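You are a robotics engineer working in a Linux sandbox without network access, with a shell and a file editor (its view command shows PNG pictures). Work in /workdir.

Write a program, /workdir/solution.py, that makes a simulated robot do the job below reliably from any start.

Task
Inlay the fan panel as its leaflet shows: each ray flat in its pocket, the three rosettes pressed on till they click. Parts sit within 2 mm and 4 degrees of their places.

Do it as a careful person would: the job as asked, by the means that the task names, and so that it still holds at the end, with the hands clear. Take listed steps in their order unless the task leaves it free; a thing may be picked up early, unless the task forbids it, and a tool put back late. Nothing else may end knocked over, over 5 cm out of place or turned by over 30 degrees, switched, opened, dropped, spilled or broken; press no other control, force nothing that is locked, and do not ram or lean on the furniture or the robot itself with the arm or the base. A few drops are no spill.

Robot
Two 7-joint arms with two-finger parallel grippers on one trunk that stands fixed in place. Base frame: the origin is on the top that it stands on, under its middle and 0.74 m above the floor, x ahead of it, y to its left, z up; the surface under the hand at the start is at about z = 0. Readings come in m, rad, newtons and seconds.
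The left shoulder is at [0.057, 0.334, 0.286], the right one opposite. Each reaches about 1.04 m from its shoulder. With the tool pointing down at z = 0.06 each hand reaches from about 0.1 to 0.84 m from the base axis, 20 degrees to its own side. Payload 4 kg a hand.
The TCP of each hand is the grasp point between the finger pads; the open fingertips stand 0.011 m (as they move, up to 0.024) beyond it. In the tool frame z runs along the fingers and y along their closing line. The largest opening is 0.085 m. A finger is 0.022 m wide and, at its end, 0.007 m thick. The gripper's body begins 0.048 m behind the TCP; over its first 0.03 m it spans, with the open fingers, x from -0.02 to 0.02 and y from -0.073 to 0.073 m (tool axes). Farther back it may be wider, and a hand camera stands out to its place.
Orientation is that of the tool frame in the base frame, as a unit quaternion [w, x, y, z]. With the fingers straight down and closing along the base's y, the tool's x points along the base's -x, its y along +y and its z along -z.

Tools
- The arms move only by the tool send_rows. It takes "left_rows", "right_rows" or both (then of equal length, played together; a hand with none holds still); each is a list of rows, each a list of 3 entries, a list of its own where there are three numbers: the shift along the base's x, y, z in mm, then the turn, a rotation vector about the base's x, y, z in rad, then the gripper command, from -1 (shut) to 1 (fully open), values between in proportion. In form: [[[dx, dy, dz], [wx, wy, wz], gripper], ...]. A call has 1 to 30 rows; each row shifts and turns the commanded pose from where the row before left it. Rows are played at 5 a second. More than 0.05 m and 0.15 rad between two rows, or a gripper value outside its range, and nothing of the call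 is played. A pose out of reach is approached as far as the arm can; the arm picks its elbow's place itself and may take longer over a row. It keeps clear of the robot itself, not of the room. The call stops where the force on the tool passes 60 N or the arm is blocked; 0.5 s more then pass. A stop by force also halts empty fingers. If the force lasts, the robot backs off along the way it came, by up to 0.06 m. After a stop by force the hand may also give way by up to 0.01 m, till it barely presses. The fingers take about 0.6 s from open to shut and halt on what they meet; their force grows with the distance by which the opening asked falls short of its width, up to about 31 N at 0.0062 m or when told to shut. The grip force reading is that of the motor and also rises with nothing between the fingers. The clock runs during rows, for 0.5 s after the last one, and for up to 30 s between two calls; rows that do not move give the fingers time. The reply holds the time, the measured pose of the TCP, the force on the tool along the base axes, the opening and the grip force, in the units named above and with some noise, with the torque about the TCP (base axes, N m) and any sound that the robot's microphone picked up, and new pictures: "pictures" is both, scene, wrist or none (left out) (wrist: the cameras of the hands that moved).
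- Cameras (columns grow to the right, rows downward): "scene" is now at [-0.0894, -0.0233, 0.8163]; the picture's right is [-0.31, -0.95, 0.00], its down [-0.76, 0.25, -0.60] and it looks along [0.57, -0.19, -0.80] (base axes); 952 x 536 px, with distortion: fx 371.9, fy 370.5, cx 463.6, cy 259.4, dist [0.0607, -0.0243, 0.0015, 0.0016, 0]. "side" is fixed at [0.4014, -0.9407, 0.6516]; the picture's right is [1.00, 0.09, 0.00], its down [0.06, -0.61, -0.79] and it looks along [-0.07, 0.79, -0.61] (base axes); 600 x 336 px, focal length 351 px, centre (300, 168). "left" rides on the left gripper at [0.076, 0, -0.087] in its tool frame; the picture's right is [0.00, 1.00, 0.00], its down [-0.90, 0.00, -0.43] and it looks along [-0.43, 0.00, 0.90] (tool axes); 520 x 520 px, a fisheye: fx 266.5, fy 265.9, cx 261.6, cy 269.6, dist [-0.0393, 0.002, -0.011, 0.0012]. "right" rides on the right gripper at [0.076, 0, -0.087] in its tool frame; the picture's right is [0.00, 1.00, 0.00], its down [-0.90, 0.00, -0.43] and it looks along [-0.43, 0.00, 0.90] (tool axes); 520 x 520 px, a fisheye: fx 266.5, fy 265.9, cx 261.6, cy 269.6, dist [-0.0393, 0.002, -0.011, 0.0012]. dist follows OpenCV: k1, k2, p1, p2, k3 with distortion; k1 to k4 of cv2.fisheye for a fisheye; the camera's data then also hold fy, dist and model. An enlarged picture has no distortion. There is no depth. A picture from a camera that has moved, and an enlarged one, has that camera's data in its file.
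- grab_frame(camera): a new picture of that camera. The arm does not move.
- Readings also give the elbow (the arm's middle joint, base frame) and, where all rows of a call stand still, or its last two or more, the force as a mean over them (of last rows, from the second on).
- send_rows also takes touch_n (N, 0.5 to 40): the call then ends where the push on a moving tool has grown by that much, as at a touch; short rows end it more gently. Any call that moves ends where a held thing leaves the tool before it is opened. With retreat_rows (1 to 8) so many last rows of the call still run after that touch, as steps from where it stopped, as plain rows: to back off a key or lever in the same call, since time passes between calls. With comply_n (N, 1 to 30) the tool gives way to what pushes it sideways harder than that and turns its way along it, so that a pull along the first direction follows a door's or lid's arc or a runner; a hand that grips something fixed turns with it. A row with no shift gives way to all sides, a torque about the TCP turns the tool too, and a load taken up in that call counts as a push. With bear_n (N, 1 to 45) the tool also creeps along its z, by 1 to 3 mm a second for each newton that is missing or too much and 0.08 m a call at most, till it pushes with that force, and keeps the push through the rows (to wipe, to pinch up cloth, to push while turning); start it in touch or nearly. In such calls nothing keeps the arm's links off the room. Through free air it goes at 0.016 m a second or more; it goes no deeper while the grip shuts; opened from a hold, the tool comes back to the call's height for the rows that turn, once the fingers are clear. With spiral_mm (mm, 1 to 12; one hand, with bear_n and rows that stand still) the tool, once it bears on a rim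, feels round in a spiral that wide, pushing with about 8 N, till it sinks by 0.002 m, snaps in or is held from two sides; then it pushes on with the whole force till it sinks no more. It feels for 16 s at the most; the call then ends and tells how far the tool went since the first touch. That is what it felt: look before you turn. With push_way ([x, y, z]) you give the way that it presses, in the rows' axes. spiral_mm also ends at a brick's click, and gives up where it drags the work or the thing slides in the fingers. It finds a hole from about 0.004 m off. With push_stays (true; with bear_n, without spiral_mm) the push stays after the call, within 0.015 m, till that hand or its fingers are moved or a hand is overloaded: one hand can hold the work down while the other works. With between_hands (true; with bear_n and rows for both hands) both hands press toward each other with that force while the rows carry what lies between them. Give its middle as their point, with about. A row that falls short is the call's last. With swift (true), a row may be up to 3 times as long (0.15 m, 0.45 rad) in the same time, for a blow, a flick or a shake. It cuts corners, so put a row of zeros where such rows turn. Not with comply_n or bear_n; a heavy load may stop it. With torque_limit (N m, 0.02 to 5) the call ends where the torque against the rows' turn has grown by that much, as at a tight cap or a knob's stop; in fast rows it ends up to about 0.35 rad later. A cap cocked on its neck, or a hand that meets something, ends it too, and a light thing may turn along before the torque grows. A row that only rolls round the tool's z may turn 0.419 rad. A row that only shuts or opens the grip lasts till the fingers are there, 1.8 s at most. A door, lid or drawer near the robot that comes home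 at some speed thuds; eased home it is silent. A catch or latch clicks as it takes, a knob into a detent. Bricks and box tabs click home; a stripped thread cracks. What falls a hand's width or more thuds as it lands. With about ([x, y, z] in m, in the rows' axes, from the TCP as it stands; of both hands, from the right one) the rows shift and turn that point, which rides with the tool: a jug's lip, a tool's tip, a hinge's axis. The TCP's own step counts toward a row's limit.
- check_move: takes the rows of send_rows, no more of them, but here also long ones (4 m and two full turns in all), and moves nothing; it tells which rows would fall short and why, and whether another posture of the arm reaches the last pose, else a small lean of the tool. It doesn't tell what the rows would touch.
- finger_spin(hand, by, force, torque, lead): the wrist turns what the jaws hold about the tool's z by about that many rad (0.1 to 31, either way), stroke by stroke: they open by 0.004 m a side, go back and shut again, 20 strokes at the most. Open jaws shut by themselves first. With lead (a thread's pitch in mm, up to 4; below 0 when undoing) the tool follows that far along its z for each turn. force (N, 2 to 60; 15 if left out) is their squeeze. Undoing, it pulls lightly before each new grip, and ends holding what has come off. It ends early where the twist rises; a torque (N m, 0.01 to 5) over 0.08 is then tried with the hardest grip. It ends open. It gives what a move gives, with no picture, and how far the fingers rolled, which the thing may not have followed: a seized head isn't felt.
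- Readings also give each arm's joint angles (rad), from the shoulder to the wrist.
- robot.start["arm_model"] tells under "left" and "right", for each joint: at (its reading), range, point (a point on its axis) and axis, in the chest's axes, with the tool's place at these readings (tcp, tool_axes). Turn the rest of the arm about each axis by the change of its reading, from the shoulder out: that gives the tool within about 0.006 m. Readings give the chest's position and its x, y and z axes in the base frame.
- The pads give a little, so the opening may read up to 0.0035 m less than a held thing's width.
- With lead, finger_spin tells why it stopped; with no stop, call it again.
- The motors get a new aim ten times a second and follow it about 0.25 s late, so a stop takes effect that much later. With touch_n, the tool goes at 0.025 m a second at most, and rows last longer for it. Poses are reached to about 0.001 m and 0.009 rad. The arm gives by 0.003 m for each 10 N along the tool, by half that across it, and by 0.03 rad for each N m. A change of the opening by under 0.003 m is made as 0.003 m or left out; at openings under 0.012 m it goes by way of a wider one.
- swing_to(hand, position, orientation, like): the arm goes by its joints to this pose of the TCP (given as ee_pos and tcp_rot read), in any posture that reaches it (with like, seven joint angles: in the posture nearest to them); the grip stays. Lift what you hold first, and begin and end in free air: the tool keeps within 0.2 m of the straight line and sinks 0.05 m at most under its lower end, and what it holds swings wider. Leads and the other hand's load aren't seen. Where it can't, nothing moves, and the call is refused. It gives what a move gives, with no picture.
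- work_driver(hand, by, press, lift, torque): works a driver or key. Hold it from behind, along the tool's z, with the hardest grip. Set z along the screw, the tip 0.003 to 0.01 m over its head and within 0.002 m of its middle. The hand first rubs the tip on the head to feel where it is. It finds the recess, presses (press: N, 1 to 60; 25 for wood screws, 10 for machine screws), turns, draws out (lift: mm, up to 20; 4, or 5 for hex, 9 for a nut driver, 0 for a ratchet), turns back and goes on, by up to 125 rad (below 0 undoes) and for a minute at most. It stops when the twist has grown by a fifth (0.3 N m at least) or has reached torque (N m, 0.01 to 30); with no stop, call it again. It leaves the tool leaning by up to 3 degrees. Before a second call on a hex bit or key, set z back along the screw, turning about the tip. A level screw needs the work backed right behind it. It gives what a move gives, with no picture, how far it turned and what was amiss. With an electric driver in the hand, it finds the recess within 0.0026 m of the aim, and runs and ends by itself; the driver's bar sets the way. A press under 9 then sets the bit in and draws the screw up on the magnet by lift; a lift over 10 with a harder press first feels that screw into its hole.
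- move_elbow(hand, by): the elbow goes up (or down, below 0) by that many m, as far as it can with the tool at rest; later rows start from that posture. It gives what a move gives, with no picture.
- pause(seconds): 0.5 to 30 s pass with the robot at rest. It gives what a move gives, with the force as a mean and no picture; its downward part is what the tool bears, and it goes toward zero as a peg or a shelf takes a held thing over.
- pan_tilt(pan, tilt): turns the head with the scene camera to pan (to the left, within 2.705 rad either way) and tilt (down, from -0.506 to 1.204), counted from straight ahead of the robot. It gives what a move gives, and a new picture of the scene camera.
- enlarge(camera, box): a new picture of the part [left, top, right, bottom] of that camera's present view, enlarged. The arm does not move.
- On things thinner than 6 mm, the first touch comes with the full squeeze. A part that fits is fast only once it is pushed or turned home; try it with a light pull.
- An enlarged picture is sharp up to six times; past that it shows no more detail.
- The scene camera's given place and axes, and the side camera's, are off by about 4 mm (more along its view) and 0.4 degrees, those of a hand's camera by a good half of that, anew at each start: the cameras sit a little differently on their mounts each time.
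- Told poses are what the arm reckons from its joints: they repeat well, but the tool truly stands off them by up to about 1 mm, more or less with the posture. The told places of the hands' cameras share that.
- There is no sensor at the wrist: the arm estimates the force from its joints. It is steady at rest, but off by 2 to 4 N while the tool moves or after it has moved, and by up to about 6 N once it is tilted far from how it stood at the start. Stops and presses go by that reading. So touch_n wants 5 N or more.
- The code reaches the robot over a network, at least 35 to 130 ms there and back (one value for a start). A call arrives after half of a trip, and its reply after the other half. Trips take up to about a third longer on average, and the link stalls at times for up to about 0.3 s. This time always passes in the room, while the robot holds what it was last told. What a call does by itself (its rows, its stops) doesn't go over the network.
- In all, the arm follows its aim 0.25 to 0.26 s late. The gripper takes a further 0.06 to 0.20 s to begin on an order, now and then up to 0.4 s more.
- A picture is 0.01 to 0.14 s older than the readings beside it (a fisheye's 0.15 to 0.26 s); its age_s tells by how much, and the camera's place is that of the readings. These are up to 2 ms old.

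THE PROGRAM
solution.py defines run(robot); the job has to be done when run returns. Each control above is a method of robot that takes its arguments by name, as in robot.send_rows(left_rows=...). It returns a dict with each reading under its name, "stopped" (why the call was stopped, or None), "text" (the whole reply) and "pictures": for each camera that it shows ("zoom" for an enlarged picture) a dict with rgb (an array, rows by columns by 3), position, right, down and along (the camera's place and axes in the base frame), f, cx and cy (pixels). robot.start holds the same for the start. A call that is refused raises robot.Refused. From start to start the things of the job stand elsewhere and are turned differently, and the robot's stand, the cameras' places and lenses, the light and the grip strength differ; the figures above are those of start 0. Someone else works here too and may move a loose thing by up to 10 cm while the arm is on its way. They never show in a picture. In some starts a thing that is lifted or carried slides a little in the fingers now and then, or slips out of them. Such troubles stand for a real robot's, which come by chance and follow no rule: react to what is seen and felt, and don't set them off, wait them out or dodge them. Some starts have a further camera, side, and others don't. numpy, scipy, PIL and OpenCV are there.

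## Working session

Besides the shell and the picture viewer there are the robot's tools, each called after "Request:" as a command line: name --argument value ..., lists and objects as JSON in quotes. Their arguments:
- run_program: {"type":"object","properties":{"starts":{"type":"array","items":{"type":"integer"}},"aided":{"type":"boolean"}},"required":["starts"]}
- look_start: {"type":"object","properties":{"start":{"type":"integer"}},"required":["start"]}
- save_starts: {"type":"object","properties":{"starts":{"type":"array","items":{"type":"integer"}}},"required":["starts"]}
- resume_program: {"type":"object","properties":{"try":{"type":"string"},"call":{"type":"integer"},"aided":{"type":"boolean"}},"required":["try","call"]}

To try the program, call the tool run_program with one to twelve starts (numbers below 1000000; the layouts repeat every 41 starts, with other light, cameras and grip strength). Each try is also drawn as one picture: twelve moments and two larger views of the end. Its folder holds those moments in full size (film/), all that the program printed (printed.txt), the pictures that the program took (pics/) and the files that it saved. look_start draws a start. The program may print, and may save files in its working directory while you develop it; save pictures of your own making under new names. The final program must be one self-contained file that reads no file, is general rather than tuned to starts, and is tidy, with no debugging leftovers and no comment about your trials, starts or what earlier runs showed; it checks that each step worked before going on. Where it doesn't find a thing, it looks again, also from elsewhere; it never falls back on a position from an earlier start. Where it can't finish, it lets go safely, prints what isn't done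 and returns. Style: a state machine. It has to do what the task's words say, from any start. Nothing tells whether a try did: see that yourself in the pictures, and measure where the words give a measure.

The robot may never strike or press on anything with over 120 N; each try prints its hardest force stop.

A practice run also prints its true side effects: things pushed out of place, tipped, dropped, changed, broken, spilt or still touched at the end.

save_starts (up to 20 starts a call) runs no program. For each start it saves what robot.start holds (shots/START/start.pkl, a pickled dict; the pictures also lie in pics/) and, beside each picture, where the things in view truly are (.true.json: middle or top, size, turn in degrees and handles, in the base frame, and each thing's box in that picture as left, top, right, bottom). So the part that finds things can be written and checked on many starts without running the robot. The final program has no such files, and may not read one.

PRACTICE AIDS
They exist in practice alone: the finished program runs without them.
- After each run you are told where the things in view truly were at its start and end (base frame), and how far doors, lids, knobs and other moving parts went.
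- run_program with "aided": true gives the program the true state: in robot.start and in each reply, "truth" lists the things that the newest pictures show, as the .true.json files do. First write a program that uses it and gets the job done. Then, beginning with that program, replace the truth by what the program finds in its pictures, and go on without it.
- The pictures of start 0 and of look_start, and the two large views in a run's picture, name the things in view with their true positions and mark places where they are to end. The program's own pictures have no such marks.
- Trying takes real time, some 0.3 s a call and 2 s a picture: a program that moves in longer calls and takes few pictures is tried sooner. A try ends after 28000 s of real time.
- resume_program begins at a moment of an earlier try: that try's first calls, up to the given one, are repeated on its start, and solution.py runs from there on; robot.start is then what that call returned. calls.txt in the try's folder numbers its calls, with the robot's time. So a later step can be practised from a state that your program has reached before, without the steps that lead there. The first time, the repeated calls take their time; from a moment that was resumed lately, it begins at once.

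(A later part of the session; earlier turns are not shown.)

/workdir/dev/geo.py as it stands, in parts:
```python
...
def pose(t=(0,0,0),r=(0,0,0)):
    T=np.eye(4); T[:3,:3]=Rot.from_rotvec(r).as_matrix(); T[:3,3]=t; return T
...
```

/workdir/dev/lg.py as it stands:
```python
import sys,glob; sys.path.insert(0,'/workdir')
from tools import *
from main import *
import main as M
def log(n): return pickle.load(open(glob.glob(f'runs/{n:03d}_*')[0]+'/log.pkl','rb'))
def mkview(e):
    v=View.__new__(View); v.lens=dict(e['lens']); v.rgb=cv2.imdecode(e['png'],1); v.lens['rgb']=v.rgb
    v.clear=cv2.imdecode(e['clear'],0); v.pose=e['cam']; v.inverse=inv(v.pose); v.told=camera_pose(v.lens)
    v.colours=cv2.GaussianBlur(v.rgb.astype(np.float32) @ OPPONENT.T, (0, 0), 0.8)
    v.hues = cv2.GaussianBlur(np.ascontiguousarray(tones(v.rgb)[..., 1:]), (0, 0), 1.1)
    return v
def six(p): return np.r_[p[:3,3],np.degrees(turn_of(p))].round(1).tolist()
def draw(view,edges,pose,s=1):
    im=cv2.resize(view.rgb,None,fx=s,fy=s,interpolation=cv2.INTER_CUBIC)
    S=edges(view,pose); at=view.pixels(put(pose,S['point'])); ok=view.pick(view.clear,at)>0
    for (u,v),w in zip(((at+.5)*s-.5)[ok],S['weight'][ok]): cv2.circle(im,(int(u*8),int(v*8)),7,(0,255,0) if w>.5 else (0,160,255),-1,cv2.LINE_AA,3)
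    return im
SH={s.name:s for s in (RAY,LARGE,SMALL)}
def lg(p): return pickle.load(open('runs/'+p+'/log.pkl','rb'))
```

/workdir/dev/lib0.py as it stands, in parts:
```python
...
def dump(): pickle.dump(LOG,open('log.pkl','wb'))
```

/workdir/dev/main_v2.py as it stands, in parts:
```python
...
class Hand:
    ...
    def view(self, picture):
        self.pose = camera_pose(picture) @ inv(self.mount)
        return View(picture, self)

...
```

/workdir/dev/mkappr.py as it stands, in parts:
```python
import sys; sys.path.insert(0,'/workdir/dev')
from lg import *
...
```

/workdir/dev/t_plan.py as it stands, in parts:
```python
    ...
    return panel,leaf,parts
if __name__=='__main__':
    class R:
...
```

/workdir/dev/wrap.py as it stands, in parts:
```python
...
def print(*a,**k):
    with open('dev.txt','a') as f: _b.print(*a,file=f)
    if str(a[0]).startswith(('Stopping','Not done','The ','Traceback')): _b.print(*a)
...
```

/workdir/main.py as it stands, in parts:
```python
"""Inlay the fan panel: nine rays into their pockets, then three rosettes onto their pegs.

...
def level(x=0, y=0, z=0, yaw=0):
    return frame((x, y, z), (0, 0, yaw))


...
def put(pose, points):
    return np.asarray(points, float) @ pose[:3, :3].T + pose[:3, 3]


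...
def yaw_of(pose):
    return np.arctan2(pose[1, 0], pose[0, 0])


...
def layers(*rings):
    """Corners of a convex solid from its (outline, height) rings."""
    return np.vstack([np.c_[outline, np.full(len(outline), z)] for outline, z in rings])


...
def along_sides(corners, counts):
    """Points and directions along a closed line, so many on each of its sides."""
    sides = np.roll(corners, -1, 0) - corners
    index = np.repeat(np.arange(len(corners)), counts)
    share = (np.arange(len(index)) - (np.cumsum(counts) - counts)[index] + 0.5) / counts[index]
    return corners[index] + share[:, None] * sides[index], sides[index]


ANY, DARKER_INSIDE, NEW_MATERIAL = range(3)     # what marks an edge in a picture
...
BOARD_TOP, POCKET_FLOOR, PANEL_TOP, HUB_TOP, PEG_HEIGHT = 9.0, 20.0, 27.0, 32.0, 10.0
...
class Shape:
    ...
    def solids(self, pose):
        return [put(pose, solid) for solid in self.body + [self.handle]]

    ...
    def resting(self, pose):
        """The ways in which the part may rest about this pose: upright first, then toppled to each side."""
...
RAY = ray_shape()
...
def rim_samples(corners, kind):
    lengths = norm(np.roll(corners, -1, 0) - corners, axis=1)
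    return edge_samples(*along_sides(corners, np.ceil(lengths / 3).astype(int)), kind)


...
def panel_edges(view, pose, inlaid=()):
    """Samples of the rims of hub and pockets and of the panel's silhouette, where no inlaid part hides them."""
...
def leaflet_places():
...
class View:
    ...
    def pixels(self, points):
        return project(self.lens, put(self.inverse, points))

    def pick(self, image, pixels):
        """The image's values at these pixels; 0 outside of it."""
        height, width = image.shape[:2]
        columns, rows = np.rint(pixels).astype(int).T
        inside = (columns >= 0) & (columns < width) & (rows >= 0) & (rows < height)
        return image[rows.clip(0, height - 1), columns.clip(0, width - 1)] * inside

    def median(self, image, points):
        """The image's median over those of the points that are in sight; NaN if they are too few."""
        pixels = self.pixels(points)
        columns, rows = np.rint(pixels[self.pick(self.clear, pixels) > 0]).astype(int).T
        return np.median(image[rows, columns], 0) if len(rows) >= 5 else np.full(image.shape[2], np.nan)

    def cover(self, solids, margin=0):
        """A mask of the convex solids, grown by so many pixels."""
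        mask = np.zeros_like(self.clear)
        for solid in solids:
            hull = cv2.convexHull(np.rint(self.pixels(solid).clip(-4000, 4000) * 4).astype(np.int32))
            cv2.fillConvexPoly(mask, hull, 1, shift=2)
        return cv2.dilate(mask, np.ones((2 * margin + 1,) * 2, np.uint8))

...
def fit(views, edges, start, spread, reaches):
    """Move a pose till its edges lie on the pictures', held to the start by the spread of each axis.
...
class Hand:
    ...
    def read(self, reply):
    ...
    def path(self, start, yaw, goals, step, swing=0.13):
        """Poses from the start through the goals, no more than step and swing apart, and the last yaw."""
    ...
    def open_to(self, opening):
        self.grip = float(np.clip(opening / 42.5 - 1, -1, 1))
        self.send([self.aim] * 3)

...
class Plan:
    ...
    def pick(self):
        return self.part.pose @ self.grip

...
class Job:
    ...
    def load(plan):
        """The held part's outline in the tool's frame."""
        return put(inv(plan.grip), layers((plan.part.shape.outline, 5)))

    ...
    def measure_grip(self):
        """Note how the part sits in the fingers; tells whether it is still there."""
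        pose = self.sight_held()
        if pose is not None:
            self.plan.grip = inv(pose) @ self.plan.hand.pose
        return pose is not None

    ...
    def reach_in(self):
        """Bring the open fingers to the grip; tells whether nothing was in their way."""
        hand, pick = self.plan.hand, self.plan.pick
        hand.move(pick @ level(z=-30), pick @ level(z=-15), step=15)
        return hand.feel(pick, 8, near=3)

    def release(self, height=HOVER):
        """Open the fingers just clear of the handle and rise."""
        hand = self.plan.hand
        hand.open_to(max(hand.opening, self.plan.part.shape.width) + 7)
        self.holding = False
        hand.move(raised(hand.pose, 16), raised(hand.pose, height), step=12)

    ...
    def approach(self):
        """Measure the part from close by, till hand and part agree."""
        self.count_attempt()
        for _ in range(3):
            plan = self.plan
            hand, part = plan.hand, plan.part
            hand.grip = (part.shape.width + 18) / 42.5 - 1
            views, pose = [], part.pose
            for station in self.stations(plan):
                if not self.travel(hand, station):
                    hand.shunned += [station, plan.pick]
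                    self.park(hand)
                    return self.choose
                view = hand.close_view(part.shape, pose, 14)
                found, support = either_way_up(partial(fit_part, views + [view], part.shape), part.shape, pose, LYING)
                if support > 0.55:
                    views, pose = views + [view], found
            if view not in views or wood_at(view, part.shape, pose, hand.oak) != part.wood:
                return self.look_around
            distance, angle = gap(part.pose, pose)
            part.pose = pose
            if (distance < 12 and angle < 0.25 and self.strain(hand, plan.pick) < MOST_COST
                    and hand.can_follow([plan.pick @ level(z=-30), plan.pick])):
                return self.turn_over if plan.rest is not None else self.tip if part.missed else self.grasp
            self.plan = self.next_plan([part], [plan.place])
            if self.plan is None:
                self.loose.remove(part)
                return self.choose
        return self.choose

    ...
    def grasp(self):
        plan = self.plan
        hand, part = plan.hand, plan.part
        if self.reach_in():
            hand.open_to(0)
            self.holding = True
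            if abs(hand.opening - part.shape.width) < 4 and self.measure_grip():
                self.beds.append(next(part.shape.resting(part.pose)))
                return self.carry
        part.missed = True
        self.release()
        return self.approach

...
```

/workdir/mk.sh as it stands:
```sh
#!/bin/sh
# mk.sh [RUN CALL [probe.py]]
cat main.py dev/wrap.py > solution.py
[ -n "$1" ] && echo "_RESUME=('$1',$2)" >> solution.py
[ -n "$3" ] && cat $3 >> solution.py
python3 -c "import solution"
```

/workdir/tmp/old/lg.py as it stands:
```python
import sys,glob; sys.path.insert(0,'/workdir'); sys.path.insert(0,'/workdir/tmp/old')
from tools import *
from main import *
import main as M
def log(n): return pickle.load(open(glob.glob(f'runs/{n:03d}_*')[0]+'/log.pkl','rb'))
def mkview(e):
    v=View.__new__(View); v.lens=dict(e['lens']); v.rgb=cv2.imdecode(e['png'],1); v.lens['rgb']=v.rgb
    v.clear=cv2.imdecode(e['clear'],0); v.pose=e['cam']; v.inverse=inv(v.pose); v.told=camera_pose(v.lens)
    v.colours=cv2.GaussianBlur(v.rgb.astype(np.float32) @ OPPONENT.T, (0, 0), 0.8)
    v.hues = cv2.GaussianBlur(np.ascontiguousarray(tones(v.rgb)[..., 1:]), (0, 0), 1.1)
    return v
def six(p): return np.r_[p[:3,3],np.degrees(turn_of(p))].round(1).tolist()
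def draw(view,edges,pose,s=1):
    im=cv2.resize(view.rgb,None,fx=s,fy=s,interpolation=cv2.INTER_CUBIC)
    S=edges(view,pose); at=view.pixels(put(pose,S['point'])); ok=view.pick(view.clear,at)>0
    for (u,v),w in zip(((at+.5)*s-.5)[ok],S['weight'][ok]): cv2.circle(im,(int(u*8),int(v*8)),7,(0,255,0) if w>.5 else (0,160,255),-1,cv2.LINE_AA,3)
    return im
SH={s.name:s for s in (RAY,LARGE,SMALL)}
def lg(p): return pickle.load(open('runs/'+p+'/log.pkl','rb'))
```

```bash
cd /workdir && cat > dev/x.py <<'EOF'
import sys; sys.path.insert(0,'/workdir/dev')
from lg import *
ims=[]
P={p.name:p for p in leaflet_places()}
for run,n in (('041_start30',96),('041_start25',109)):
    e=lg(run)[n]; v=mkview(e); ed=partial(panel_edges,inlaid=[P[x] for x in e['inlaid']])
    print([t for t in e['hand']['truth'] if t['name']=='fan panel'], put(e['pose'],(0,61,0)))
    ims.append(draw(v,ed,e['pose'],2)[60:860,120:920])
cv2.imwrite('v.png',np.hstack(ims)[...,::-1])
EOF
export OMP_NUM_THREADS=1 OPENBLAS_NUM_THREADS=1; python3 dev/x.py
```

```text
[{'name': 'fan panel', 'centre': [0.294, -0.115, 0.021], 'size': [0.368, 0.226, 0.042], 'yaw': -178.0, 'tilt': 0, 'foot_top_z': [0.0, 0.042]}] [ 2.94735122e+02 -1.14636004e+02 -3.60634369e-02]
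[{'name': 'fan panel', 'centre': [0.328, -0.041, 0.021], 'size': [0.368, 0.226, 0.042], 'yaw': -88.0, 'tilt': 0, 'foot_top_z': [0.0, 0.042]}] [ 3.27955079e+02 -3.99180683e+01 -7.06346409e-02]
```

View /workdir/v.png

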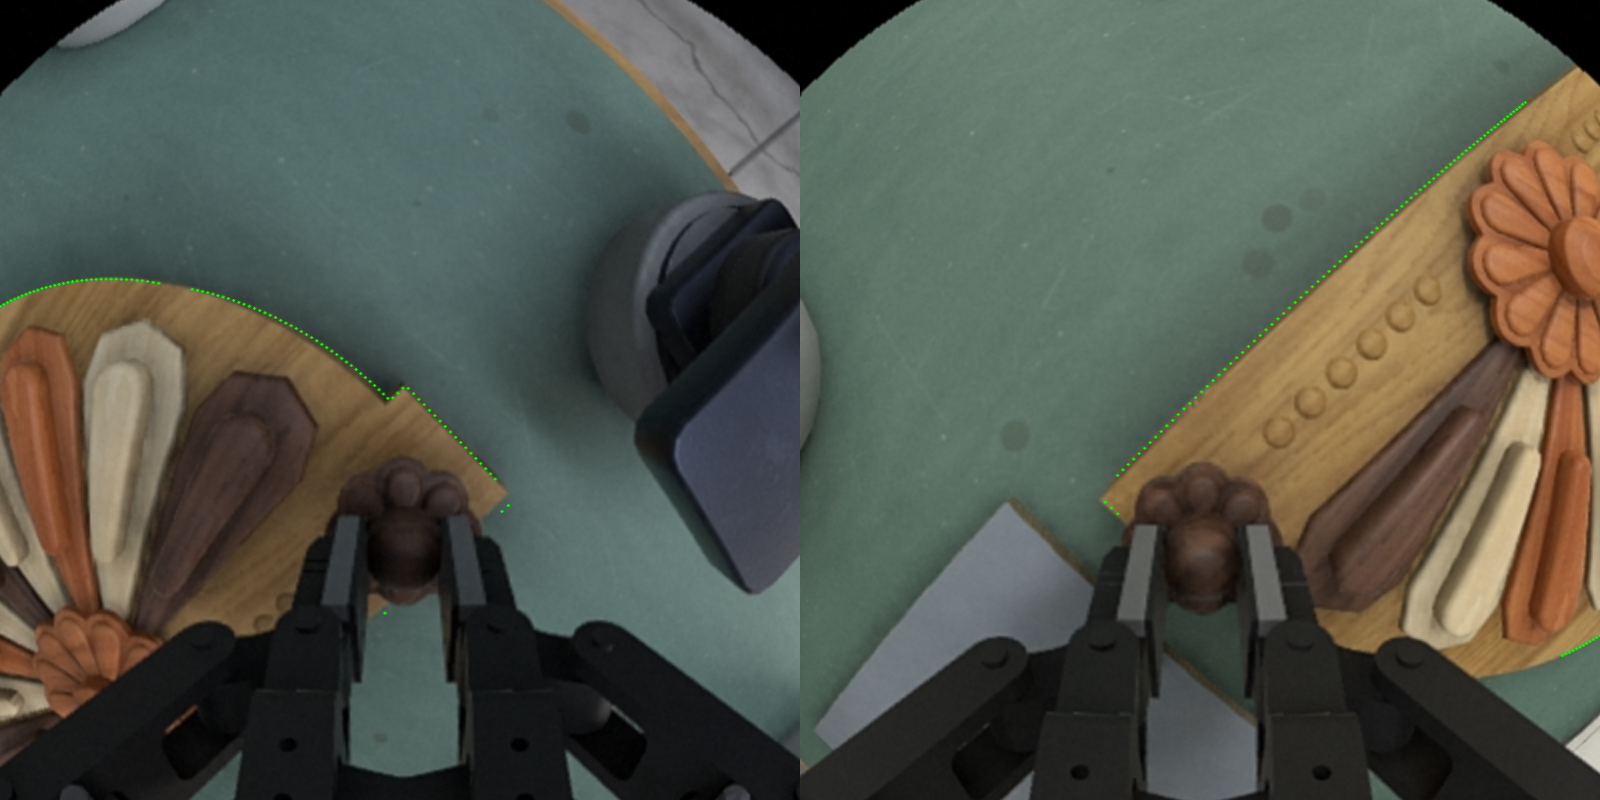

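```bash
cd /workdir && python3 - <<'EOF'
s=open('main.py').read()
def rep(a,b):
    global s
    assert s.count(a)==1,(s.count(a),a)
    s=s.replace(a,b)
rep('''        if self.reach_in():
            hand.open_to(0)
            self.holding = True
            if abs(hand.opening - part.shape.width) < 4 and self.measure_grip():
                self.beds.append(next(part.shape.resting(part.pose)))
                return self.carry
        part.missed = True
        self.release()
''','''        self.holding = self.reach_in()
        if self.holding:
            hand.open_to(0)
        part.missed = not self.holding or abs(hand.opening - part.shape.width) > 4
        if not part.missed and self.measure_grip():
            self.beds.append(next(part.shape.resting(part.pose)))
            return self.carry
        self.release()
''')
rep('''            part.pose = pose
            if (distance''','''            part.pose, part.missed = pose, part.missed and distance < 8
            if (distance''')
open('main.py','w').write(s)
EOF
cat > dev/mkpan.py <<'EOF'
import sys; sys.path.insert(0,'/workdir/dev')
from lg import *
S=[]
for d in sorted(glob.glob('runs/03[79]*')+glob.glob('runs/04[01]*')):
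    L=pickle.load(open(d+'/log.pkl','rb')); hist=[]
    for n,e in enumerate(L):
        if e['kind']!='panel' or e['state'] not in('align','check'): continue
        k=len(e['inlaid'])
        if k>=6 and hist:
            S.append(dict(run=d[5:],n=n,k=k,state=e['state'],ref=np.median(hist[-8:],0),**{a:e[a] for a in('png','clear','lens','cam','guess','inlaid','pose','support')},tool=e['hand']['pose']))
        if k<=6 and e['support']>0.85: hist.append(np.r_[e['pose'][:2,3],np.cos(yaw_of(e['pose'])),np.sin(yaw_of(e['pose']))])
print(len(S)); pickle.dump(S,open('tmp/pan.pkl','wb'))
EOF
export OMP_NUM_THREADS=1 OPENBLAS_NUM_THREADS=1; python3 dev/mkpan.py
cat > dev/t_pan.py <<'EOF'
import sys; sys.path.insert(0,'/workdir/dev')
from lg import *
S=pickle.load(open('tmp/pan.pkl','rb')); P={p.name:p for p in leaflet_places()}
def silhouette(rim, eye, foot):
    rim = rim.copy()
    facing = np.cross(rim["direction"], eye - rim["point"])[:, 2] < 0
    rim["wall"][facing] = rim["point"][facing, 2] - foot
    rim["point"][facing, 2] = foot
    return rim
RAY_RIM=rim_samples(layers((RAY.outline,RAY.wall)),NEW_MATERIAL)
def make(xmin,weight):
    def edges(view,pose,inlaid=()):
        base=M.panel_edges(view,pose,inlaid)
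        if weight==0: return base
        out=[base]; eye=put(inv(pose),view.pose[:3,3])
        hid=view.cover([put(pose@p.pose,p.shape.handle) for p in inlaid]+[s for p in inlaid if p.shape is not RAY for s in p.shape.solids(pose@p.pose)],margin=2)
        for p in inlaid:
            if p.shape is RAY:
                r=RAY_RIM[RAY_RIM['point'][:,0]>xmin].copy(); r['point']=put(p.pose,r['point']); r['direction']=r['direction']@p.pose[:3,:3].T; r['weight']=weight
                r=silhouette(r,eye,PANEL_TOP)
                out.append(r[view.pick(hid,view.pixels(put(pose,r['point'])))==0])
        return np.concatenate(out)
    return edges
if __name__=='__main__':
  for xmin,w in ((0,0),(36.4,0.5),(36.4,1),(-30,0.4)):
    R=[]
    for e in S:
        p,s=fit([mkview(e)],partial(make(xmin,w),inlaid=[P[x] for x in e['inlaid']]),e['guess'],(10,10,0.1,0.001,0.001,0.1),(6,4,2,2))
        ref=level(*e['ref'][:2],0,np.arctan2(e['ref'][3],e['ref'][2])); at=put(inv(ref),e['tool'][:3,3])*(1,1,0)
        R.append([e['k'],np.degrees(yaw_of(inv(ref)@p)),norm(put(p,at)-put(ref,at)),s])
    R=np.array(R)
    for name,m in (('rays',R[:,0]<9),('large',R[:,0]==9),('small',R[:,0]>9)):
        r=R[m]; print(xmin,w,name,len(r),'yaw rms %.2f max %.2f | at tool rms %.2f p95 %.2f max %.2f | sup %.2f min %.2f'%(np.sqrt((r[:,1]**2).mean()),abs(r[:,1]).max(),np.sqrt((r[:,2]**2).mean()),np.percentile(r[:,2],95),r[:,2].max(),r[:,3].mean(),r[:,3].min()))
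EOF
python3 dev/t_pan.py
```

```text
388
0 0 rays 155 yaw rms 0.19 max 0.75 | at tool rms 1.12 p95 2.04 max 2.68 | sup 0.93 min 0.75
0 0 large 50 yaw rms 0.14 max 0.35 | at tool rms 1.13 p95 2.04 max 3.16 | sup 0.99 min 0.86
0 0 small 183 yaw rms 0.16 max 0.77 | at tool rms 1.10 p95 2.18 max 3.70 | sup 0.96 min 0.62
36.4 0.5 rays 155 yaw rms 0.17 max 0.55 | at tool rms 1.11 p95 2.07 max 2.74 | sup 0.93 min 0.76
36.4 0.5 large 50 yaw rms 0.10 max 0.23 | at tool rms 1.14 p95 1.98 max 2.96 | sup 0.98 min 0.86
36.4 0.5 small 183 yaw rms 0.15 max 0.48 | at tool rms 1.09 p95 2.16 max 3.58 | sup 0.96 min 0.62
36.4 1 rays 155 yaw rms 0.16 max 0.65 | at tool rms 1.11 p95 2.06 max 2.82 | sup 0.91 min 0.77
36.4 1 large 50 yaw rms 0.10 max 0.24 | at tool rms 1.14 p95 1.92 max 2.87 | sup 0.93 min 0.85
36.4 1 small 183 yaw rms 0.14 max 0.46 | at tool rms 1.09 p95 1.94 max 3.51 | sup 0.92 min 0.62
-30 0.4 rays 155 yaw rms 0.17 max 0.57 | at tool rms 1.10 p95 2.04 max 2.78 | sup 0.92 min 0.76
-30 0.4 large 50 yaw rms 0.10 max 0.30 | at tool rms 1.15 p95 1.94 max 2.87 | sup 0.95 min 0.86
-30 0.4 small 183 yaw rms 0.14 max 0.41 | at tool rms 1.11 p95 2.16 max 4.52 | sup 0.94 min 0.62
```

```bash
cd /workdir && ./mk.sh && cat dev/p_drop.py
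```

```text
def _probe(job):
    rng=np.random.default_rng(int(abs(job.hands[0].pose[0,3])*10))
    carry=job.carry; done=set()
    def dropping():
        plan=job.plan; hand=plan.hand
        if plan.place.name in done: return carry()
        done.add(plan.place.name)
        home=plan.home(job.panel); goal=raised(home,CARRY_Z-home[2,3])@plan.grip
        goals=job.way(hand,hand.pose,hand.yaw,goal,min(max(hand.pose[2,3],goal[2,3]),130),job.load(plan))
        poses=hand.path(hand.aim,hand.yaw,goals,35)[0]
        k=int(rng.integers(2,len(poses)+1)); poses=poses[:k]
        if len(poses)>20: hand.send(poses[:-3]); poses=poses[-3:]
        rows=hand.rows(poses+[poses[-1]]*2)
        for r in rows[-4:]: r[2]=0.0
        hand.read(job.robot.send_rows(**{hand.name+'_rows':rows})); hand.aim=hand.pose
        hand.open_to(0)
        print('DROP',plan.place.name,'at',plan.held[:3,3].round(),'in panel',put(inv(job.panel),plan.held[:3,3]).round())
        return job.lost
    job.carry=dropping
    job.run()
```

Request:
run_program --starts '[32,33,35,36,37,39,40,42]' --aided true

```text
start 32: the program ran to its end; ended at 1140 s after 615 calls; force stops 0; side effects: none; picture: runs/042_start32/film.png
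truly, at the start (base frame, m): fan panel middle [0.299, -0.098, 0.021], turned -86.0 degrees; walnut ray middle [0.351, 0.191, 0.021], turned -88.0 degrees; lime ray middle [0.211, -0.367, 0.021], turned 53.0 degrees; cherry ray middle [0.231, 0.187, 0.021], turned -88.0 degrees; lime ray middle [0.411, 0.192, 0.021], turned 92.0 degrees; walnut ray middle [0.388, -0.451, 0.021], turned 84.0 degrees; lime ray middle [0.545, -0.4, 0.017], turned 14.0 degrees; cherry ray middle [0.315, -0.383, 0.021], turned -90.0 degrees; lime ray middle [0.291, 0.188, 0.021], turned 92.0 degrees; walnut ray middle [0.525, 0.244, 0.018], turned -166.0 degrees; large rosette middle [0.243, -0.564, 0.019], turned -100.0 degrees; small rosette middle [0.251, 0.294, 0.02], turned -59.0 degrees; small rosette middle [0.337, 0.31, 0.02], turned -88.0 degrees; fan panel leaflet middle [0.634, -0.098, 0.133], turned -90.0 degrees; ray board middle [0.35, 0.235, 0.005], turned -88.0 degrees; rosette board middle [0.355, -0.435, 0.005], turned -90.0 degrees
truly, at the end (base frame, m): fan panel middle [0.3, -0.098, 0.021], turned -86.0 degrees; walnut ray middle [0.262, -0.199, 0.032], turned -76.0 degrees; lime ray middle [0.211, -0.367, 0.021], turned 53.0 degrees; cherry ray middle [0.311, -0.033, 0.032], turned 44.0 degrees; lime ray middle [0.413, 0.191, 0.021], turned 92.0 degrees; walnut ray middle [0.334, -0.13, 0.032], turned -16.0 degrees; lime ray middle [0.294, -0.185, 0.032], turned -56.0 degrees; cherry ray middle [0.319, -0.161, 0.032], turned -36.0 degrees; lime ray middle [0.33, -0.062, 0.032], turned 24.0 degrees; walnut ray middle [0.283, -0.013, 0.032], turned 63.0 degrees; large rosette middle [0.243, -0.564, 0.019], turned -100.0 degrees; small rosette middle [0.251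, 0.294, 0.02], turned -59.0 degrees; small rosette middle [0.337, 0.31, 0.02], turned -88.0 degrees; orange t-shirt middle [0.291, 0.477, 0.043], its own corners (two of the hem, then the upper outer ends) [[0.3, 0.383, 0.004], [0.274, 0.487, 0.002], [0.419, 0.397, 0.011], [0.225, 0.412, 0.001]], the middle of its top edge [0.324, 0.587, 0.004], 12% lying open; rosette board middle [0.355, -0.435, 0.005], turned -90.0 degrees; duster middle [0.557, 0.442, 0.018], its own corners [[0.616, 0.499, 0.003], [0.659, 0.422, 0.007], [0.42, 0.39, 0.001], [0.588, 0.515, 0.009]], 31% lying open
Stopping: the lime ray in pocket 8 won't go home
Not done: lime ray in pocket 4, lime ray in pocket 8, large rosette, right small rosette, left small rosette

start 33: the program ran to its end; ended at 483 s after 350 calls; force stops 0; side effects: none; picture: runs/042_start33/film.png
truly, at the start (base frame, m): fan panel middle [0.371, -0.102, 0.021], turned -83.0 degrees; walnut ray middle [0.355, 0.19, 0.021], turned -90.0 degrees; lime ray middle [0.245, -0.383, 0.021], turned 90.0 degrees; cherry ray middle [0.235, 0.19, 0.021], turned -90.0 degrees; lime ray middle [0.415, 0.19, 0.021], turned 90.0 degrees; walnut ray middle [0.385, -0.383, 0.021], turned 90.0 degrees; lime ray middle [0.516, -0.433, 0.019], turned -85.0 degrees; cherry ray middle [0.315, -0.383, 0.021], turned -90.0 degrees; lime ray middle [0.295, 0.19, 0.021], turned 90.0 degrees; walnut ray middle [0.475, 0.19, 0.021], turned -90.0 degrees; large rosette middle [0.198, -0.522, 0.02], turned -65.0 degrees; small rosette middle [0.236, 0.304, 0.02], turned -80.0 degrees; small rosette middle [0.324, 0.316, 0.02], turned 113.0 degrees; fan panel leaflet middle [0.62, -0.1, 0.133], turned -90.0 degrees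; ray board middle [0.355, 0.235, 0.005], turned -90.0 degrees; rosette board middle [0.355, -0.435, 0.005], turned -90.0 degrees
truly, at the end (base frame, m): fan panel middle [0.371, -0.102, 0.021], turned -83.0 degrees; walnut ray middle [0.339, -0.204, 0.032], turned -73.0 degrees; lime ray middle [0.407, -0.132, 0.032], turned -13.0 degrees; cherry ray middle [0.379, -0.037, 0.032], turned 47.0 degrees; lime ray middle [0.4, -0.064, 0.032], turned 27.0 degrees; walnut ray middle [0.316, -0.01, 0.032], turned 87.0 degrees; lime ray middle [0.37, -0.189, 0.032], turned -54.0 degrees; cherry ray middle [0.394, -0.164, 0.032], turned -34.0 degrees; lime ray middle [0.35, -0.017, 0.032], turned 67.0 degrees; walnut ray middle [0.409, -0.098, 0.032], turned 7.0 degrees; large rosette middle [0.31, -0.109, 0.043], turned -53.0 degrees; small rosette middle [0.302, -0.269, 0.039], turned -173.0 degrees; small rosette middle [0.265, 0.045, 0.039], turned 142.0 degrees; orange t-shirt middle [0.291, 0.477, 0.043], its own corners (two of the hem, then the upper outer ends) [[0.3, 0.383, 0.004], [0.274, 0.487, 0.002], [0.419, 0.397, 0.011], [0.225, 0.412, 0.001]], the middle of its top edge [0.324, 0.587, 0.004], 12% lying open; rosette board middle [0.355, -0.435, 0.005], turned -90.0 degrees; duster middle [0.557, 0.442, 0.018], its own corners [[0.616, 0.499, 0.003], [0.659, 0.422, 0.007], [0.42, 0.39, 0.001], [0.587, 0.515, 0.009]], 31% lying open
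The fan panel is inlaid.

start 35: the program ran to its end; ended at 507 s after 358 calls; force stops 0; side effects: none; picture: runs/042_start35/film.png
truly, at the start (base frame, m): fan panel middle [0.356, -0.046, 0.021], turned -91.0 degrees; walnut ray middle [0.35, 0.238, 0.021], turned -89.0 degrees; lime ray middle [0.245, -0.333, 0.021], turned 90.0 degrees; cherry ray middle [0.23, 0.236, 0.021], turned -89.0 degrees; lime ray middle [0.41, 0.239, 0.021], turned 91.0 degrees; walnut ray middle [0.385, -0.333, 0.021], turned 90.0 degrees; lime ray middle [0.517, -0.403, 0.021], turned 152.0 degrees; cherry ray middle [0.315, -0.333, 0.021], turned -90.0 degrees; lime ray middle [0.29, 0.236, 0.021], turned 91.0 degrees; walnut ray middle [0.482, 0.279, 0.021], turned 90.0 degrees; large rosette middle [0.364, -0.497, 0.02], turned 173.0 degrees; small rosette middle [0.247, 0.356, 0.02], turned -89.0 degrees; small rosette middle [0.337, 0.358, 0.02], turned -89.0 degrees; fan panel leaflet middle [0.629, 0.005, 0.133], turned -91.0 degrees; ray board middle [0.349, 0.283, 0.005], turned -89.0 degrees; rosette board middle [0.355, -0.385, 0.005], turned -90.0 degrees
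truly, at the end (base frame, m): fan panel middle [0.356, -0.046, 0.021], turned -91.0 degrees; walnut ray middle [0.395, -0.047, 0.032], turned -1.0 degrees; lime ray middle [0.388, -0.081, 0.032], turned -21.0 degrees; cherry ray middle [0.37, -0.111, 0.032], turned -41.0 degrees; lime ray middle [0.347, 0.04, 0.032], turned 59.0 degrees; walnut ray middle [0.31, -0.143, 0.032], turned -81.0 degrees; lime ray middle [0.343, -0.132, 0.032], turned -61.0 degrees; cherry ray middle [0.373, 0.018, 0.032], turned 39.0 degrees; lime ray middle [0.39, -0.013, 0.032], turned 19.0 degrees; walnut ray middle [0.314, 0.052, 0.032], turned 79.0 degrees; large rosette middle [0.295, -0.045, 0.043], turned 179.0 degrees; small rosette middle [0.265, -0.203, 0.039], turned -46.0 degrees; small rosette middle [0.271, 0.113, 0.039], turned -91.0 degrees; orange t-shirt middle [0.291, 0.527, 0.043], its own corners (two of the hem, then the upper outer ends) [[0.3, 0.433, 0.004], [0.274, 0.537, 0.002], [0.419, 0.447, 0.011], [0.225, 0.462, 0.001]], the middle of its top edge [0.324, 0.637, 0.004], 12% lying open; duster middle [0.557, 0.492, 0.018], its own corners [[0.616, 0.549, 0.003], [0.659, 0.472, 0.007], [0.42, 0.44, 0.001], [0.587, 0.565, 0.009]], 31% lying open; rosette board middle [0.355, -0.385, 0.005], turned -90.0 degrees
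The fan panel is inlaid.

start 36: the program ran to its end; ended at 501 s after 345 calls; force stops 0; side effects: none; picture: runs/042_start36/film.png
truly, at the start (base frame, m): fan panel middle [0.321, -0.049, 0.021], turned -89.0 degrees; walnut ray middle [0.355, 0.24, 0.021], turned -90.0 degrees; lime ray middle [0.245, -0.333, 0.021], turned 90.0 degrees; cherry ray middle [0.235, 0.24, 0.021], turned -90.0 degrees; lime ray middle [0.415, 0.24, 0.021], turned 90.0 degrees; walnut ray middle [0.385, -0.333, 0.021], turned 90.0 degrees; lime ray middle [0.502, -0.33, 0.021], turned 150.0 degrees; cherry ray middle [0.315, -0.333, 0.021], turned -90.0 degrees; lime ray middle [0.295, 0.24, 0.021], turned 90.0 degrees; walnut ray middle [0.481, 0.211, 0.021], turned 94.0 degrees; large rosette middle [0.29, -0.498, 0.02], turned 179.0 degrees; small rosette middle [0.413, 0.357, 0.02], turned 53.0 degrees; small rosette middle [0.301, 0.343, 0.02], turned -115.0 degrees; fan panel leaflet middle [0.622, -0.048, 0.133], turned -90.0 degrees; duster middle [0.557, 0.492, 0.018], its own corners [[0.616, 0.549, 0.003], [0.659, 0.472, 0.007], [0.42, 0.44, 0.001], [0.587, 0.565, 0.009]], 31% lying open; ray board middle [0.355, 0.285, 0.005], turned -90.0 degrees
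truly, at the end (base frame, m): fan panel middle [0.322, -0.049, 0.021], turned -89.0 degrees; walnut ray middle [0.36, -0.048, 0.032], turned 1.0 degrees; lime ray middle [0.355, -0.083, 0.032], turned -19.0 degrees; cherry ray middle [0.335, 0.015, 0.032], turned 41.0 degrees; lime ray middle [0.353, -0.014, 0.032], turned 21.0 degrees; walnut ray middle [0.28, -0.148, 0.032], turned -79.0 degrees; lime ray middle [0.312, -0.136, 0.032], turned -59.0 degrees; cherry ray middle [0.338, -0.113, 0.032], turned -39.0 degrees; lime ray middle [0.309, 0.037, 0.032], turned 61.0 degrees; walnut ray middle [0.276, 0.048, 0.032], turned 81.0 degrees; large rosette middle [0.26, -0.05, 0.043], turned -179.0 degrees; small rosette middle [0.23, 0.107, 0.039], turned 46.0 degrees; small rosette middle [0.237, -0.209, 0.039], turned -89.0 degrees; orange t-shirt middle [0.291, 0.527, 0.043], its own corners (two of the hem, then the upper outer ends) [[0.3, 0.433, 0.004], [0.274, 0.537, 0.002], [0.419, 0.447, 0.011], [0.225, 0.462, 0.001]], the middle of its top edge [0.324, 0.637, 0.004], 12% lying open; duster middle [0.557, 0.492, 0.018], its own corners [[0.616, 0.549, 0.003], [0.659, 0.472, 0.007], [0.42, 0.44, 0.001], [0.587, 0.565, 0.009]], 31% lying open; rosette board middle [0.355, -0.385, 0.005], turned -90.0 degrees
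The fan panel is inlaid.

start 37: the program ran to its end; ended at 525 s after 357 calls; force stops 0; side effects: none; picture: runs/042_start37/film.png
truly, at the start (base frame, m): fan panel middle [0.323, -0.043, 0.021], turned -87.0 degrees; walnut ray middle [0.355, 0.24, 0.021], turned -90.0 degrees; lime ray middle [0.241, -0.323, 0.021], turned 90.0 degrees; cherry ray middle [0.235, 0.24, 0.021], turned -90.0 degrees; lime ray middle [0.415, 0.24, 0.021], turned 90.0 degrees; walnut ray middle [0.381, -0.322, 0.021], turned 90.0 degrees; lime ray middle [0.494, -0.414, 0.021], turned 135.0 degrees; cherry ray middle [0.311, -0.322, 0.021], turned -90.0 degrees; lime ray middle [0.295, 0.24, 0.021], turned 90.0 degrees; walnut ray middle [0.487, 0.294, 0.021], turned 82.0 degrees; large rosette middle [0.354, -0.476, 0.02], turned 68.0 degrees; small rosette middle [0.286, 0.369, 0.02], turned 73.0 degrees; small rosette middle [0.373, 0.343, 0.02], turned 12.0 degrees; fan panel leaflet middle [0.62, -0.05, 0.133], turned -90.0 degrees; ray board middle [0.355, 0.285, 0.005], turned -90.0 degrees; orange t-shirt middle [0.291, 0.527, 0.043], its own corners (two of the hem, then the upper outer ends) [[0.3, 0.433, 0.004], [0.274, 0.537, 0.002], [0.419, 0.447, 0.011], [0.225, 0.462, 0.001]], the middle of its top edge [0.324, 0.637, 0.004], 12% lying open
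truly, at the end (base frame, m): fan panel middle [0.323, -0.043, 0.021], turned -87.0 degrees; walnut ray middle [0.361, -0.04, 0.032], turned 3.0 degrees; lime ray middle [0.357, -0.075, 0.032], turned -17.0 degrees; cherry ray middle [0.335, 0.022, 0.032], turned 43.0 degrees; lime ray middle [0.353, -0.006, 0.032], turned 23.0 degrees; walnut ray middle [0.284, -0.143, 0.032], turned -77.0 degrees; lime ray middle [0.316, -0.13, 0.032], turned -57.0 degrees; cherry ray middle [0.341, -0.106, 0.032], turned -37.0 degrees; lime ray middle [0.307, 0.043, 0.032], turned 63.0 degrees; walnut ray middle [0.274, 0.053, 0.032], turned 83.0 degrees; large rosette middle [0.262, -0.046, 0.043], turned 64.0 degrees; small rosette middle [0.243, -0.205, 0.039], turned 93.0 degrees; small rosette middle [0.226, 0.11, 0.039], turned 3.0 degrees; orange t-shirt middle [0.291, 0.527, 0.043], its own corners (two of the hem, then the upper outer ends) [[0.3, 0.433, 0.004], [0.274, 0.537, 0.002], [0.419, 0.447, 0.011], [0.225, 0.462, 0.001]], the middle of its top edge [0.324, 0.637, 0.004], 12% lying open; duster middle [0.557, 0.492, 0.018], its own corners [[0.616, 0.549, 0.003], [0.659, 0.472, 0.007], [0.42, 0.44, 0.001], [0.588, 0.565, 0.009]], 31% lying open; rosette board middle [0.351, -0.374, 0.005], turned -90.0 degrees
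The fan panel is inlaid.

start 39: the program ran to its end; ended at 537 s after 374 calls; force stops 0; side effects: none; picture: runs/042_start39/film.png
truly, at the start (base frame, m): fan panel middle [0.31, 0.013, 0.021], turned -92.0 degrees; walnut ray middle [0.355, 0.29, 0.021], turned -90.0 degrees; lime ray middle [0.245, -0.283, 0.021], turned 90.0 degrees; cherry ray middle [0.235, 0.29, 0.021], turned -90.0 degrees; lime ray middle [0.415, 0.29, 0.021], turned 90.0 degrees; walnut ray middle [0.385, -0.283, 0.021], turned 90.0 degrees; lime ray middle [0.499, -0.345, 0.021], turned 134.0 degrees; cherry ray middle [0.315, -0.283, 0.021], turned -90.0 degrees; lime ray middle [0.295, 0.29, 0.021], turned 90.0 degrees; walnut ray middle [0.485, 0.319, 0.021], turned 84.0 degrees; large rosette middle [0.304, -0.441, 0.02], turned -41.0 degrees; small rosette middle [0.255, 0.41, 0.02], turned -90.0 degrees; small rosette middle [0.412, 0.406, 0.02], turned -125.0 degrees; ray board middle [0.355, 0.335, 0.005], turned -90.0 degrees; fan panel leaflet middle [0.629, 0.014, 0.133], turned -90.0 degrees; duster middle [0.557, 0.542, 0.018], its own corners [[0.616, 0.599, 0.003], [0.658, 0.522, 0.007], [0.42, 0.49, 0.001], [0.587, 0.615, 0.009]], 31% lying open
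truly, at the end (base frame, m): fan panel middle [0.31, 0.013, 0.021], turned -92.0 degrees; walnut ray middle [0.349, 0.011, 0.032], turned -2.0 degrees; lime ray middle [0.344, 0.046, 0.032], turned 18.0 degrees; cherry ray middle [0.328, 0.077, 0.032], turned 38.0 degrees; lime ray middle [0.302, 0.099, 0.032], turned 58.0 degrees; walnut ray middle [0.264, -0.084, 0.032], turned -82.0 degrees; lime ray middle [0.297, -0.074, 0.032], turned -62.0 degrees; cherry ray middle [0.324, -0.052, 0.032], turned -41.0 degrees; lime ray middle [0.342, -0.022, 0.032], turned -22.0 degrees; walnut ray middle [0.27, 0.112, 0.032], turned 78.0 degrees; large rosette middle [0.249, 0.014, 0.043], turned -31.0 degrees; small rosette middle [0.227, 0.173, 0.039], turned -136.0 degrees; small rosette middle [0.218, -0.143, 0.039], turned -137.0 degrees; orange t-shirt middle [0.291, 0.577, 0.043], its own corners (two of the hem, then the upper outer ends) [[0.3, 0.483, 0.004], [0.274, 0.587, 0.002], [0.419, 0.497, 0.011], [0.225, 0.512, 0.001]], the middle of its top edge [0.324, 0.687, 0.004], 12% lying open; duster middle [0.557, 0.542, 0.018], its own corners [[0.616, 0.599, 0.003], [0.658, 0.522, 0.007], [0.42, 0.49, 0.001], [0.587, 0.615, 0.009]], 31% lying open; ray board middle [0.355, 0.335, 0.005], turned -90.0 degrees
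The fan panel is inlaid.

start 40: the program ran to its end; ended at 489 s after 334 calls; force stops 0; side effects: none; picture: runs/042_start40/film.png
truly, at the start (base frame, m): fan panel middle [0.351, -0.152, 0.021], turned -91.0 degrees; walnut ray middle [0.355, 0.14, 0.021], turned -90.0 degrees; lime ray middle [0.21, -0.417, 0.021], turned -18.0 degrees; cherry ray middle [0.19, 0.098, 0.021], turned -12.0 degrees; lime ray middle [0.415, 0.14, 0.021], turned 90.0 degrees; walnut ray middle [0.526, -0.457, 0.016], turned -95.0 degrees; lime ray middle [0.439, -0.42, 0.021], turned 90.0 degrees; cherry ray middle [0.358, -0.493, 0.021], turned 71.0 degrees; lime ray middle [0.295, 0.14, 0.021], turned 90.0 degrees; walnut ray middle [0.457, 0.263, 0.021], turned 6.0 degrees; large rosette middle [0.223, -0.593, 0.02], turned 74.0 degrees; small rosette middle [0.255, 0.26, 0.02], turned -90.0 degrees; small rosette middle [0.319, 0.253, 0.02], turned 101.0 degrees; fan panel leaflet middle [0.62, -0.15, 0.133], turned -90.0 degrees; ray board middle [0.355, 0.185, 0.005], turned -90.0 degrees; orange t-shirt middle [0.291, 0.427, 0.043], its own corners (two of the hem, then the upper outer ends) [[0.3, 0.333, 0.004], [0.274, 0.437, 0.002], [0.419, 0.347, 0.011], [0.225, 0.362, 0.001]], the middle of its top edge [0.324, 0.537, 0.004], 12% lying open
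truly, at the end (base frame, m): fan panel middle [0.351, -0.152, 0.021], turned -91.0 degrees; walnut ray middle [0.306, -0.249, 0.032], turned -81.0 degrees; lime ray middle [0.384, -0.186, 0.032], turned -21.0 degrees; cherry ray middle [0.366, -0.216, 0.032], turned -41.0 degrees; lime ray middle [0.385, -0.118, 0.032], turned 19.0 degrees; walnut ray middle [0.39, -0.152, 0.032], turned -1.0 degrees; lime ray middle [0.339, -0.238, 0.032], turned -61.0 degrees; cherry ray middle [0.368, -0.088, 0.032], turned 39.0 degrees; lime ray middle [0.342, -0.065, 0.032], turned 59.0 degrees; walnut ray middle [0.309, -0.052, 0.032], turned 79.0 degrees; large rosette middle [0.29, -0.151, 0.043], turned 89.0 degrees; small rosette middle [0.261, -0.308, 0.039], turned -91.0 degrees; small rosette middle [0.266, 0.008, 0.039], turned 89.0 degrees; rosette board middle [0.355, -0.485, 0.005], turned -90.0 degrees; orange t-shirt middle [0.291, 0.427, 0.043], its own corners (two of the hem, then the upper outer ends) [[0.3, 0.333, 0.004], [0.274, 0.437, 0.002], [0.419, 0.347, 0.011], [0.225, 0.362, 0.001]], the middle of its top edge [0.324, 0.537, 0.004], 12% lying open; duster middle [0.557, 0.392, 0.018], its own corners [[0.616, 0.449, 0.003], [0.659, 0.372, 0.007], [0.42, 0.34, 0.001], [0.587, 0.465, 0.009]], 31% lying open
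The fan panel is inlaid.

start 42: the program ran to its end; ended at 480 s after 332 calls; force stops 0; side effects: none; picture: runs/042_start42/film.png
truly, at the start (base frame, m): fan panel middle [0.29, -0.149, 0.021], turned -84.0 degrees; walnut ray middle [0.305, 0.14, 0.021], turned -90.0 degrees; lime ray middle [0.195, -0.433, 0.021], turned 90.0 degrees; cherry ray middle [0.185, 0.14, 0.021], turned -90.0 degrees; lime ray middle [0.365, 0.14, 0.021], turned 90.0 degrees; walnut ray middle [0.48, -0.519, 0.015], turned 91.0 degrees; lime ray middle [0.394, -0.482, 0.021], turned 85.0 degrees; cherry ray middle [0.265, -0.433, 0.021], turned -90.0 degrees; lime ray middle [0.245, 0.14, 0.021], turned 90.0 degrees; walnut ray middle [0.425, 0.14, 0.021], turned -90.0 degrees; large rosette middle [0.27, -0.609, 0.02], turned -94.0 degrees; small rosette middle [0.223, 0.25, 0.02], turned 134.0 degrees; small rosette middle [0.295, 0.26, 0.02], turned -90.0 degrees; fan panel leaflet middle [0.574, -0.156, 0.133], turned -89.0 degrees; ray board middle [0.305, 0.185, 0.005], turned -90.0 degrees; rosette board middle [0.305, -0.485, 0.005], turned -90.0 degrees
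truly, at the end (base frame, m): fan panel middle [0.291, -0.149, 0.021], turned -84.0 degrees; walnut ray middle [0.257, -0.251, 0.032], turned -75.0 degrees; lime ray middle [0.288, -0.236, 0.032], turned -54.0 degrees; cherry ray middle [0.312, -0.211, 0.032], turned -34.0 degrees; lime ray middle [0.32, -0.112, 0.032], turned 26.0 degrees; walnut ray middle [0.237, -0.056, 0.032], turned 85.0 degrees; lime ray middle [0.326, -0.18, 0.032], turned -14.0 degrees; cherry ray middle [0.299, -0.084, 0.032], turned 46.0 degrees; lime ray middle [0.271, -0.064, 0.032], turned 65.0 degrees; walnut ray middle [0.329, -0.145, 0.032], turned 6.0 degrees; large rosette middle [0.23, -0.155, 0.043], turned -85.0 degrees; small rosette middle [0.218, -0.315, 0.039], turned -174.0 degrees; small rosette middle [0.187, 0.0, 0.039], turned -39.0 degrees; rosette board middle [0.305, -0.485, 0.005], turned -90.0 degrees; orange t-shirt middle [0.241, 0.427, 0.043], its own corners (two of the hem, then the upper outer ends) [[0.25, 0.333, 0.004], [0.224, 0.437, 0.002], [0.369, 0.347, 0.011], [0.175, 0.362, 0.001]], the middle of its top edge [0.274, 0.537, 0.004], 12% lying open; duster middle [0.507, 0.392, 0.018], its own corners [[0.566, 0.449, 0.003], [0.609, 0.372, 0.007], [0.37, 0.34, 0.001], [0.537, 0.465, 0.009]], 31% lying open
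truly, parts that move: door lever turns from 0 (shut) to 40 (open) degrees: -0 at the start, -0 to -0 on the way, -0 at the end
The fan panel is inlaid.
```

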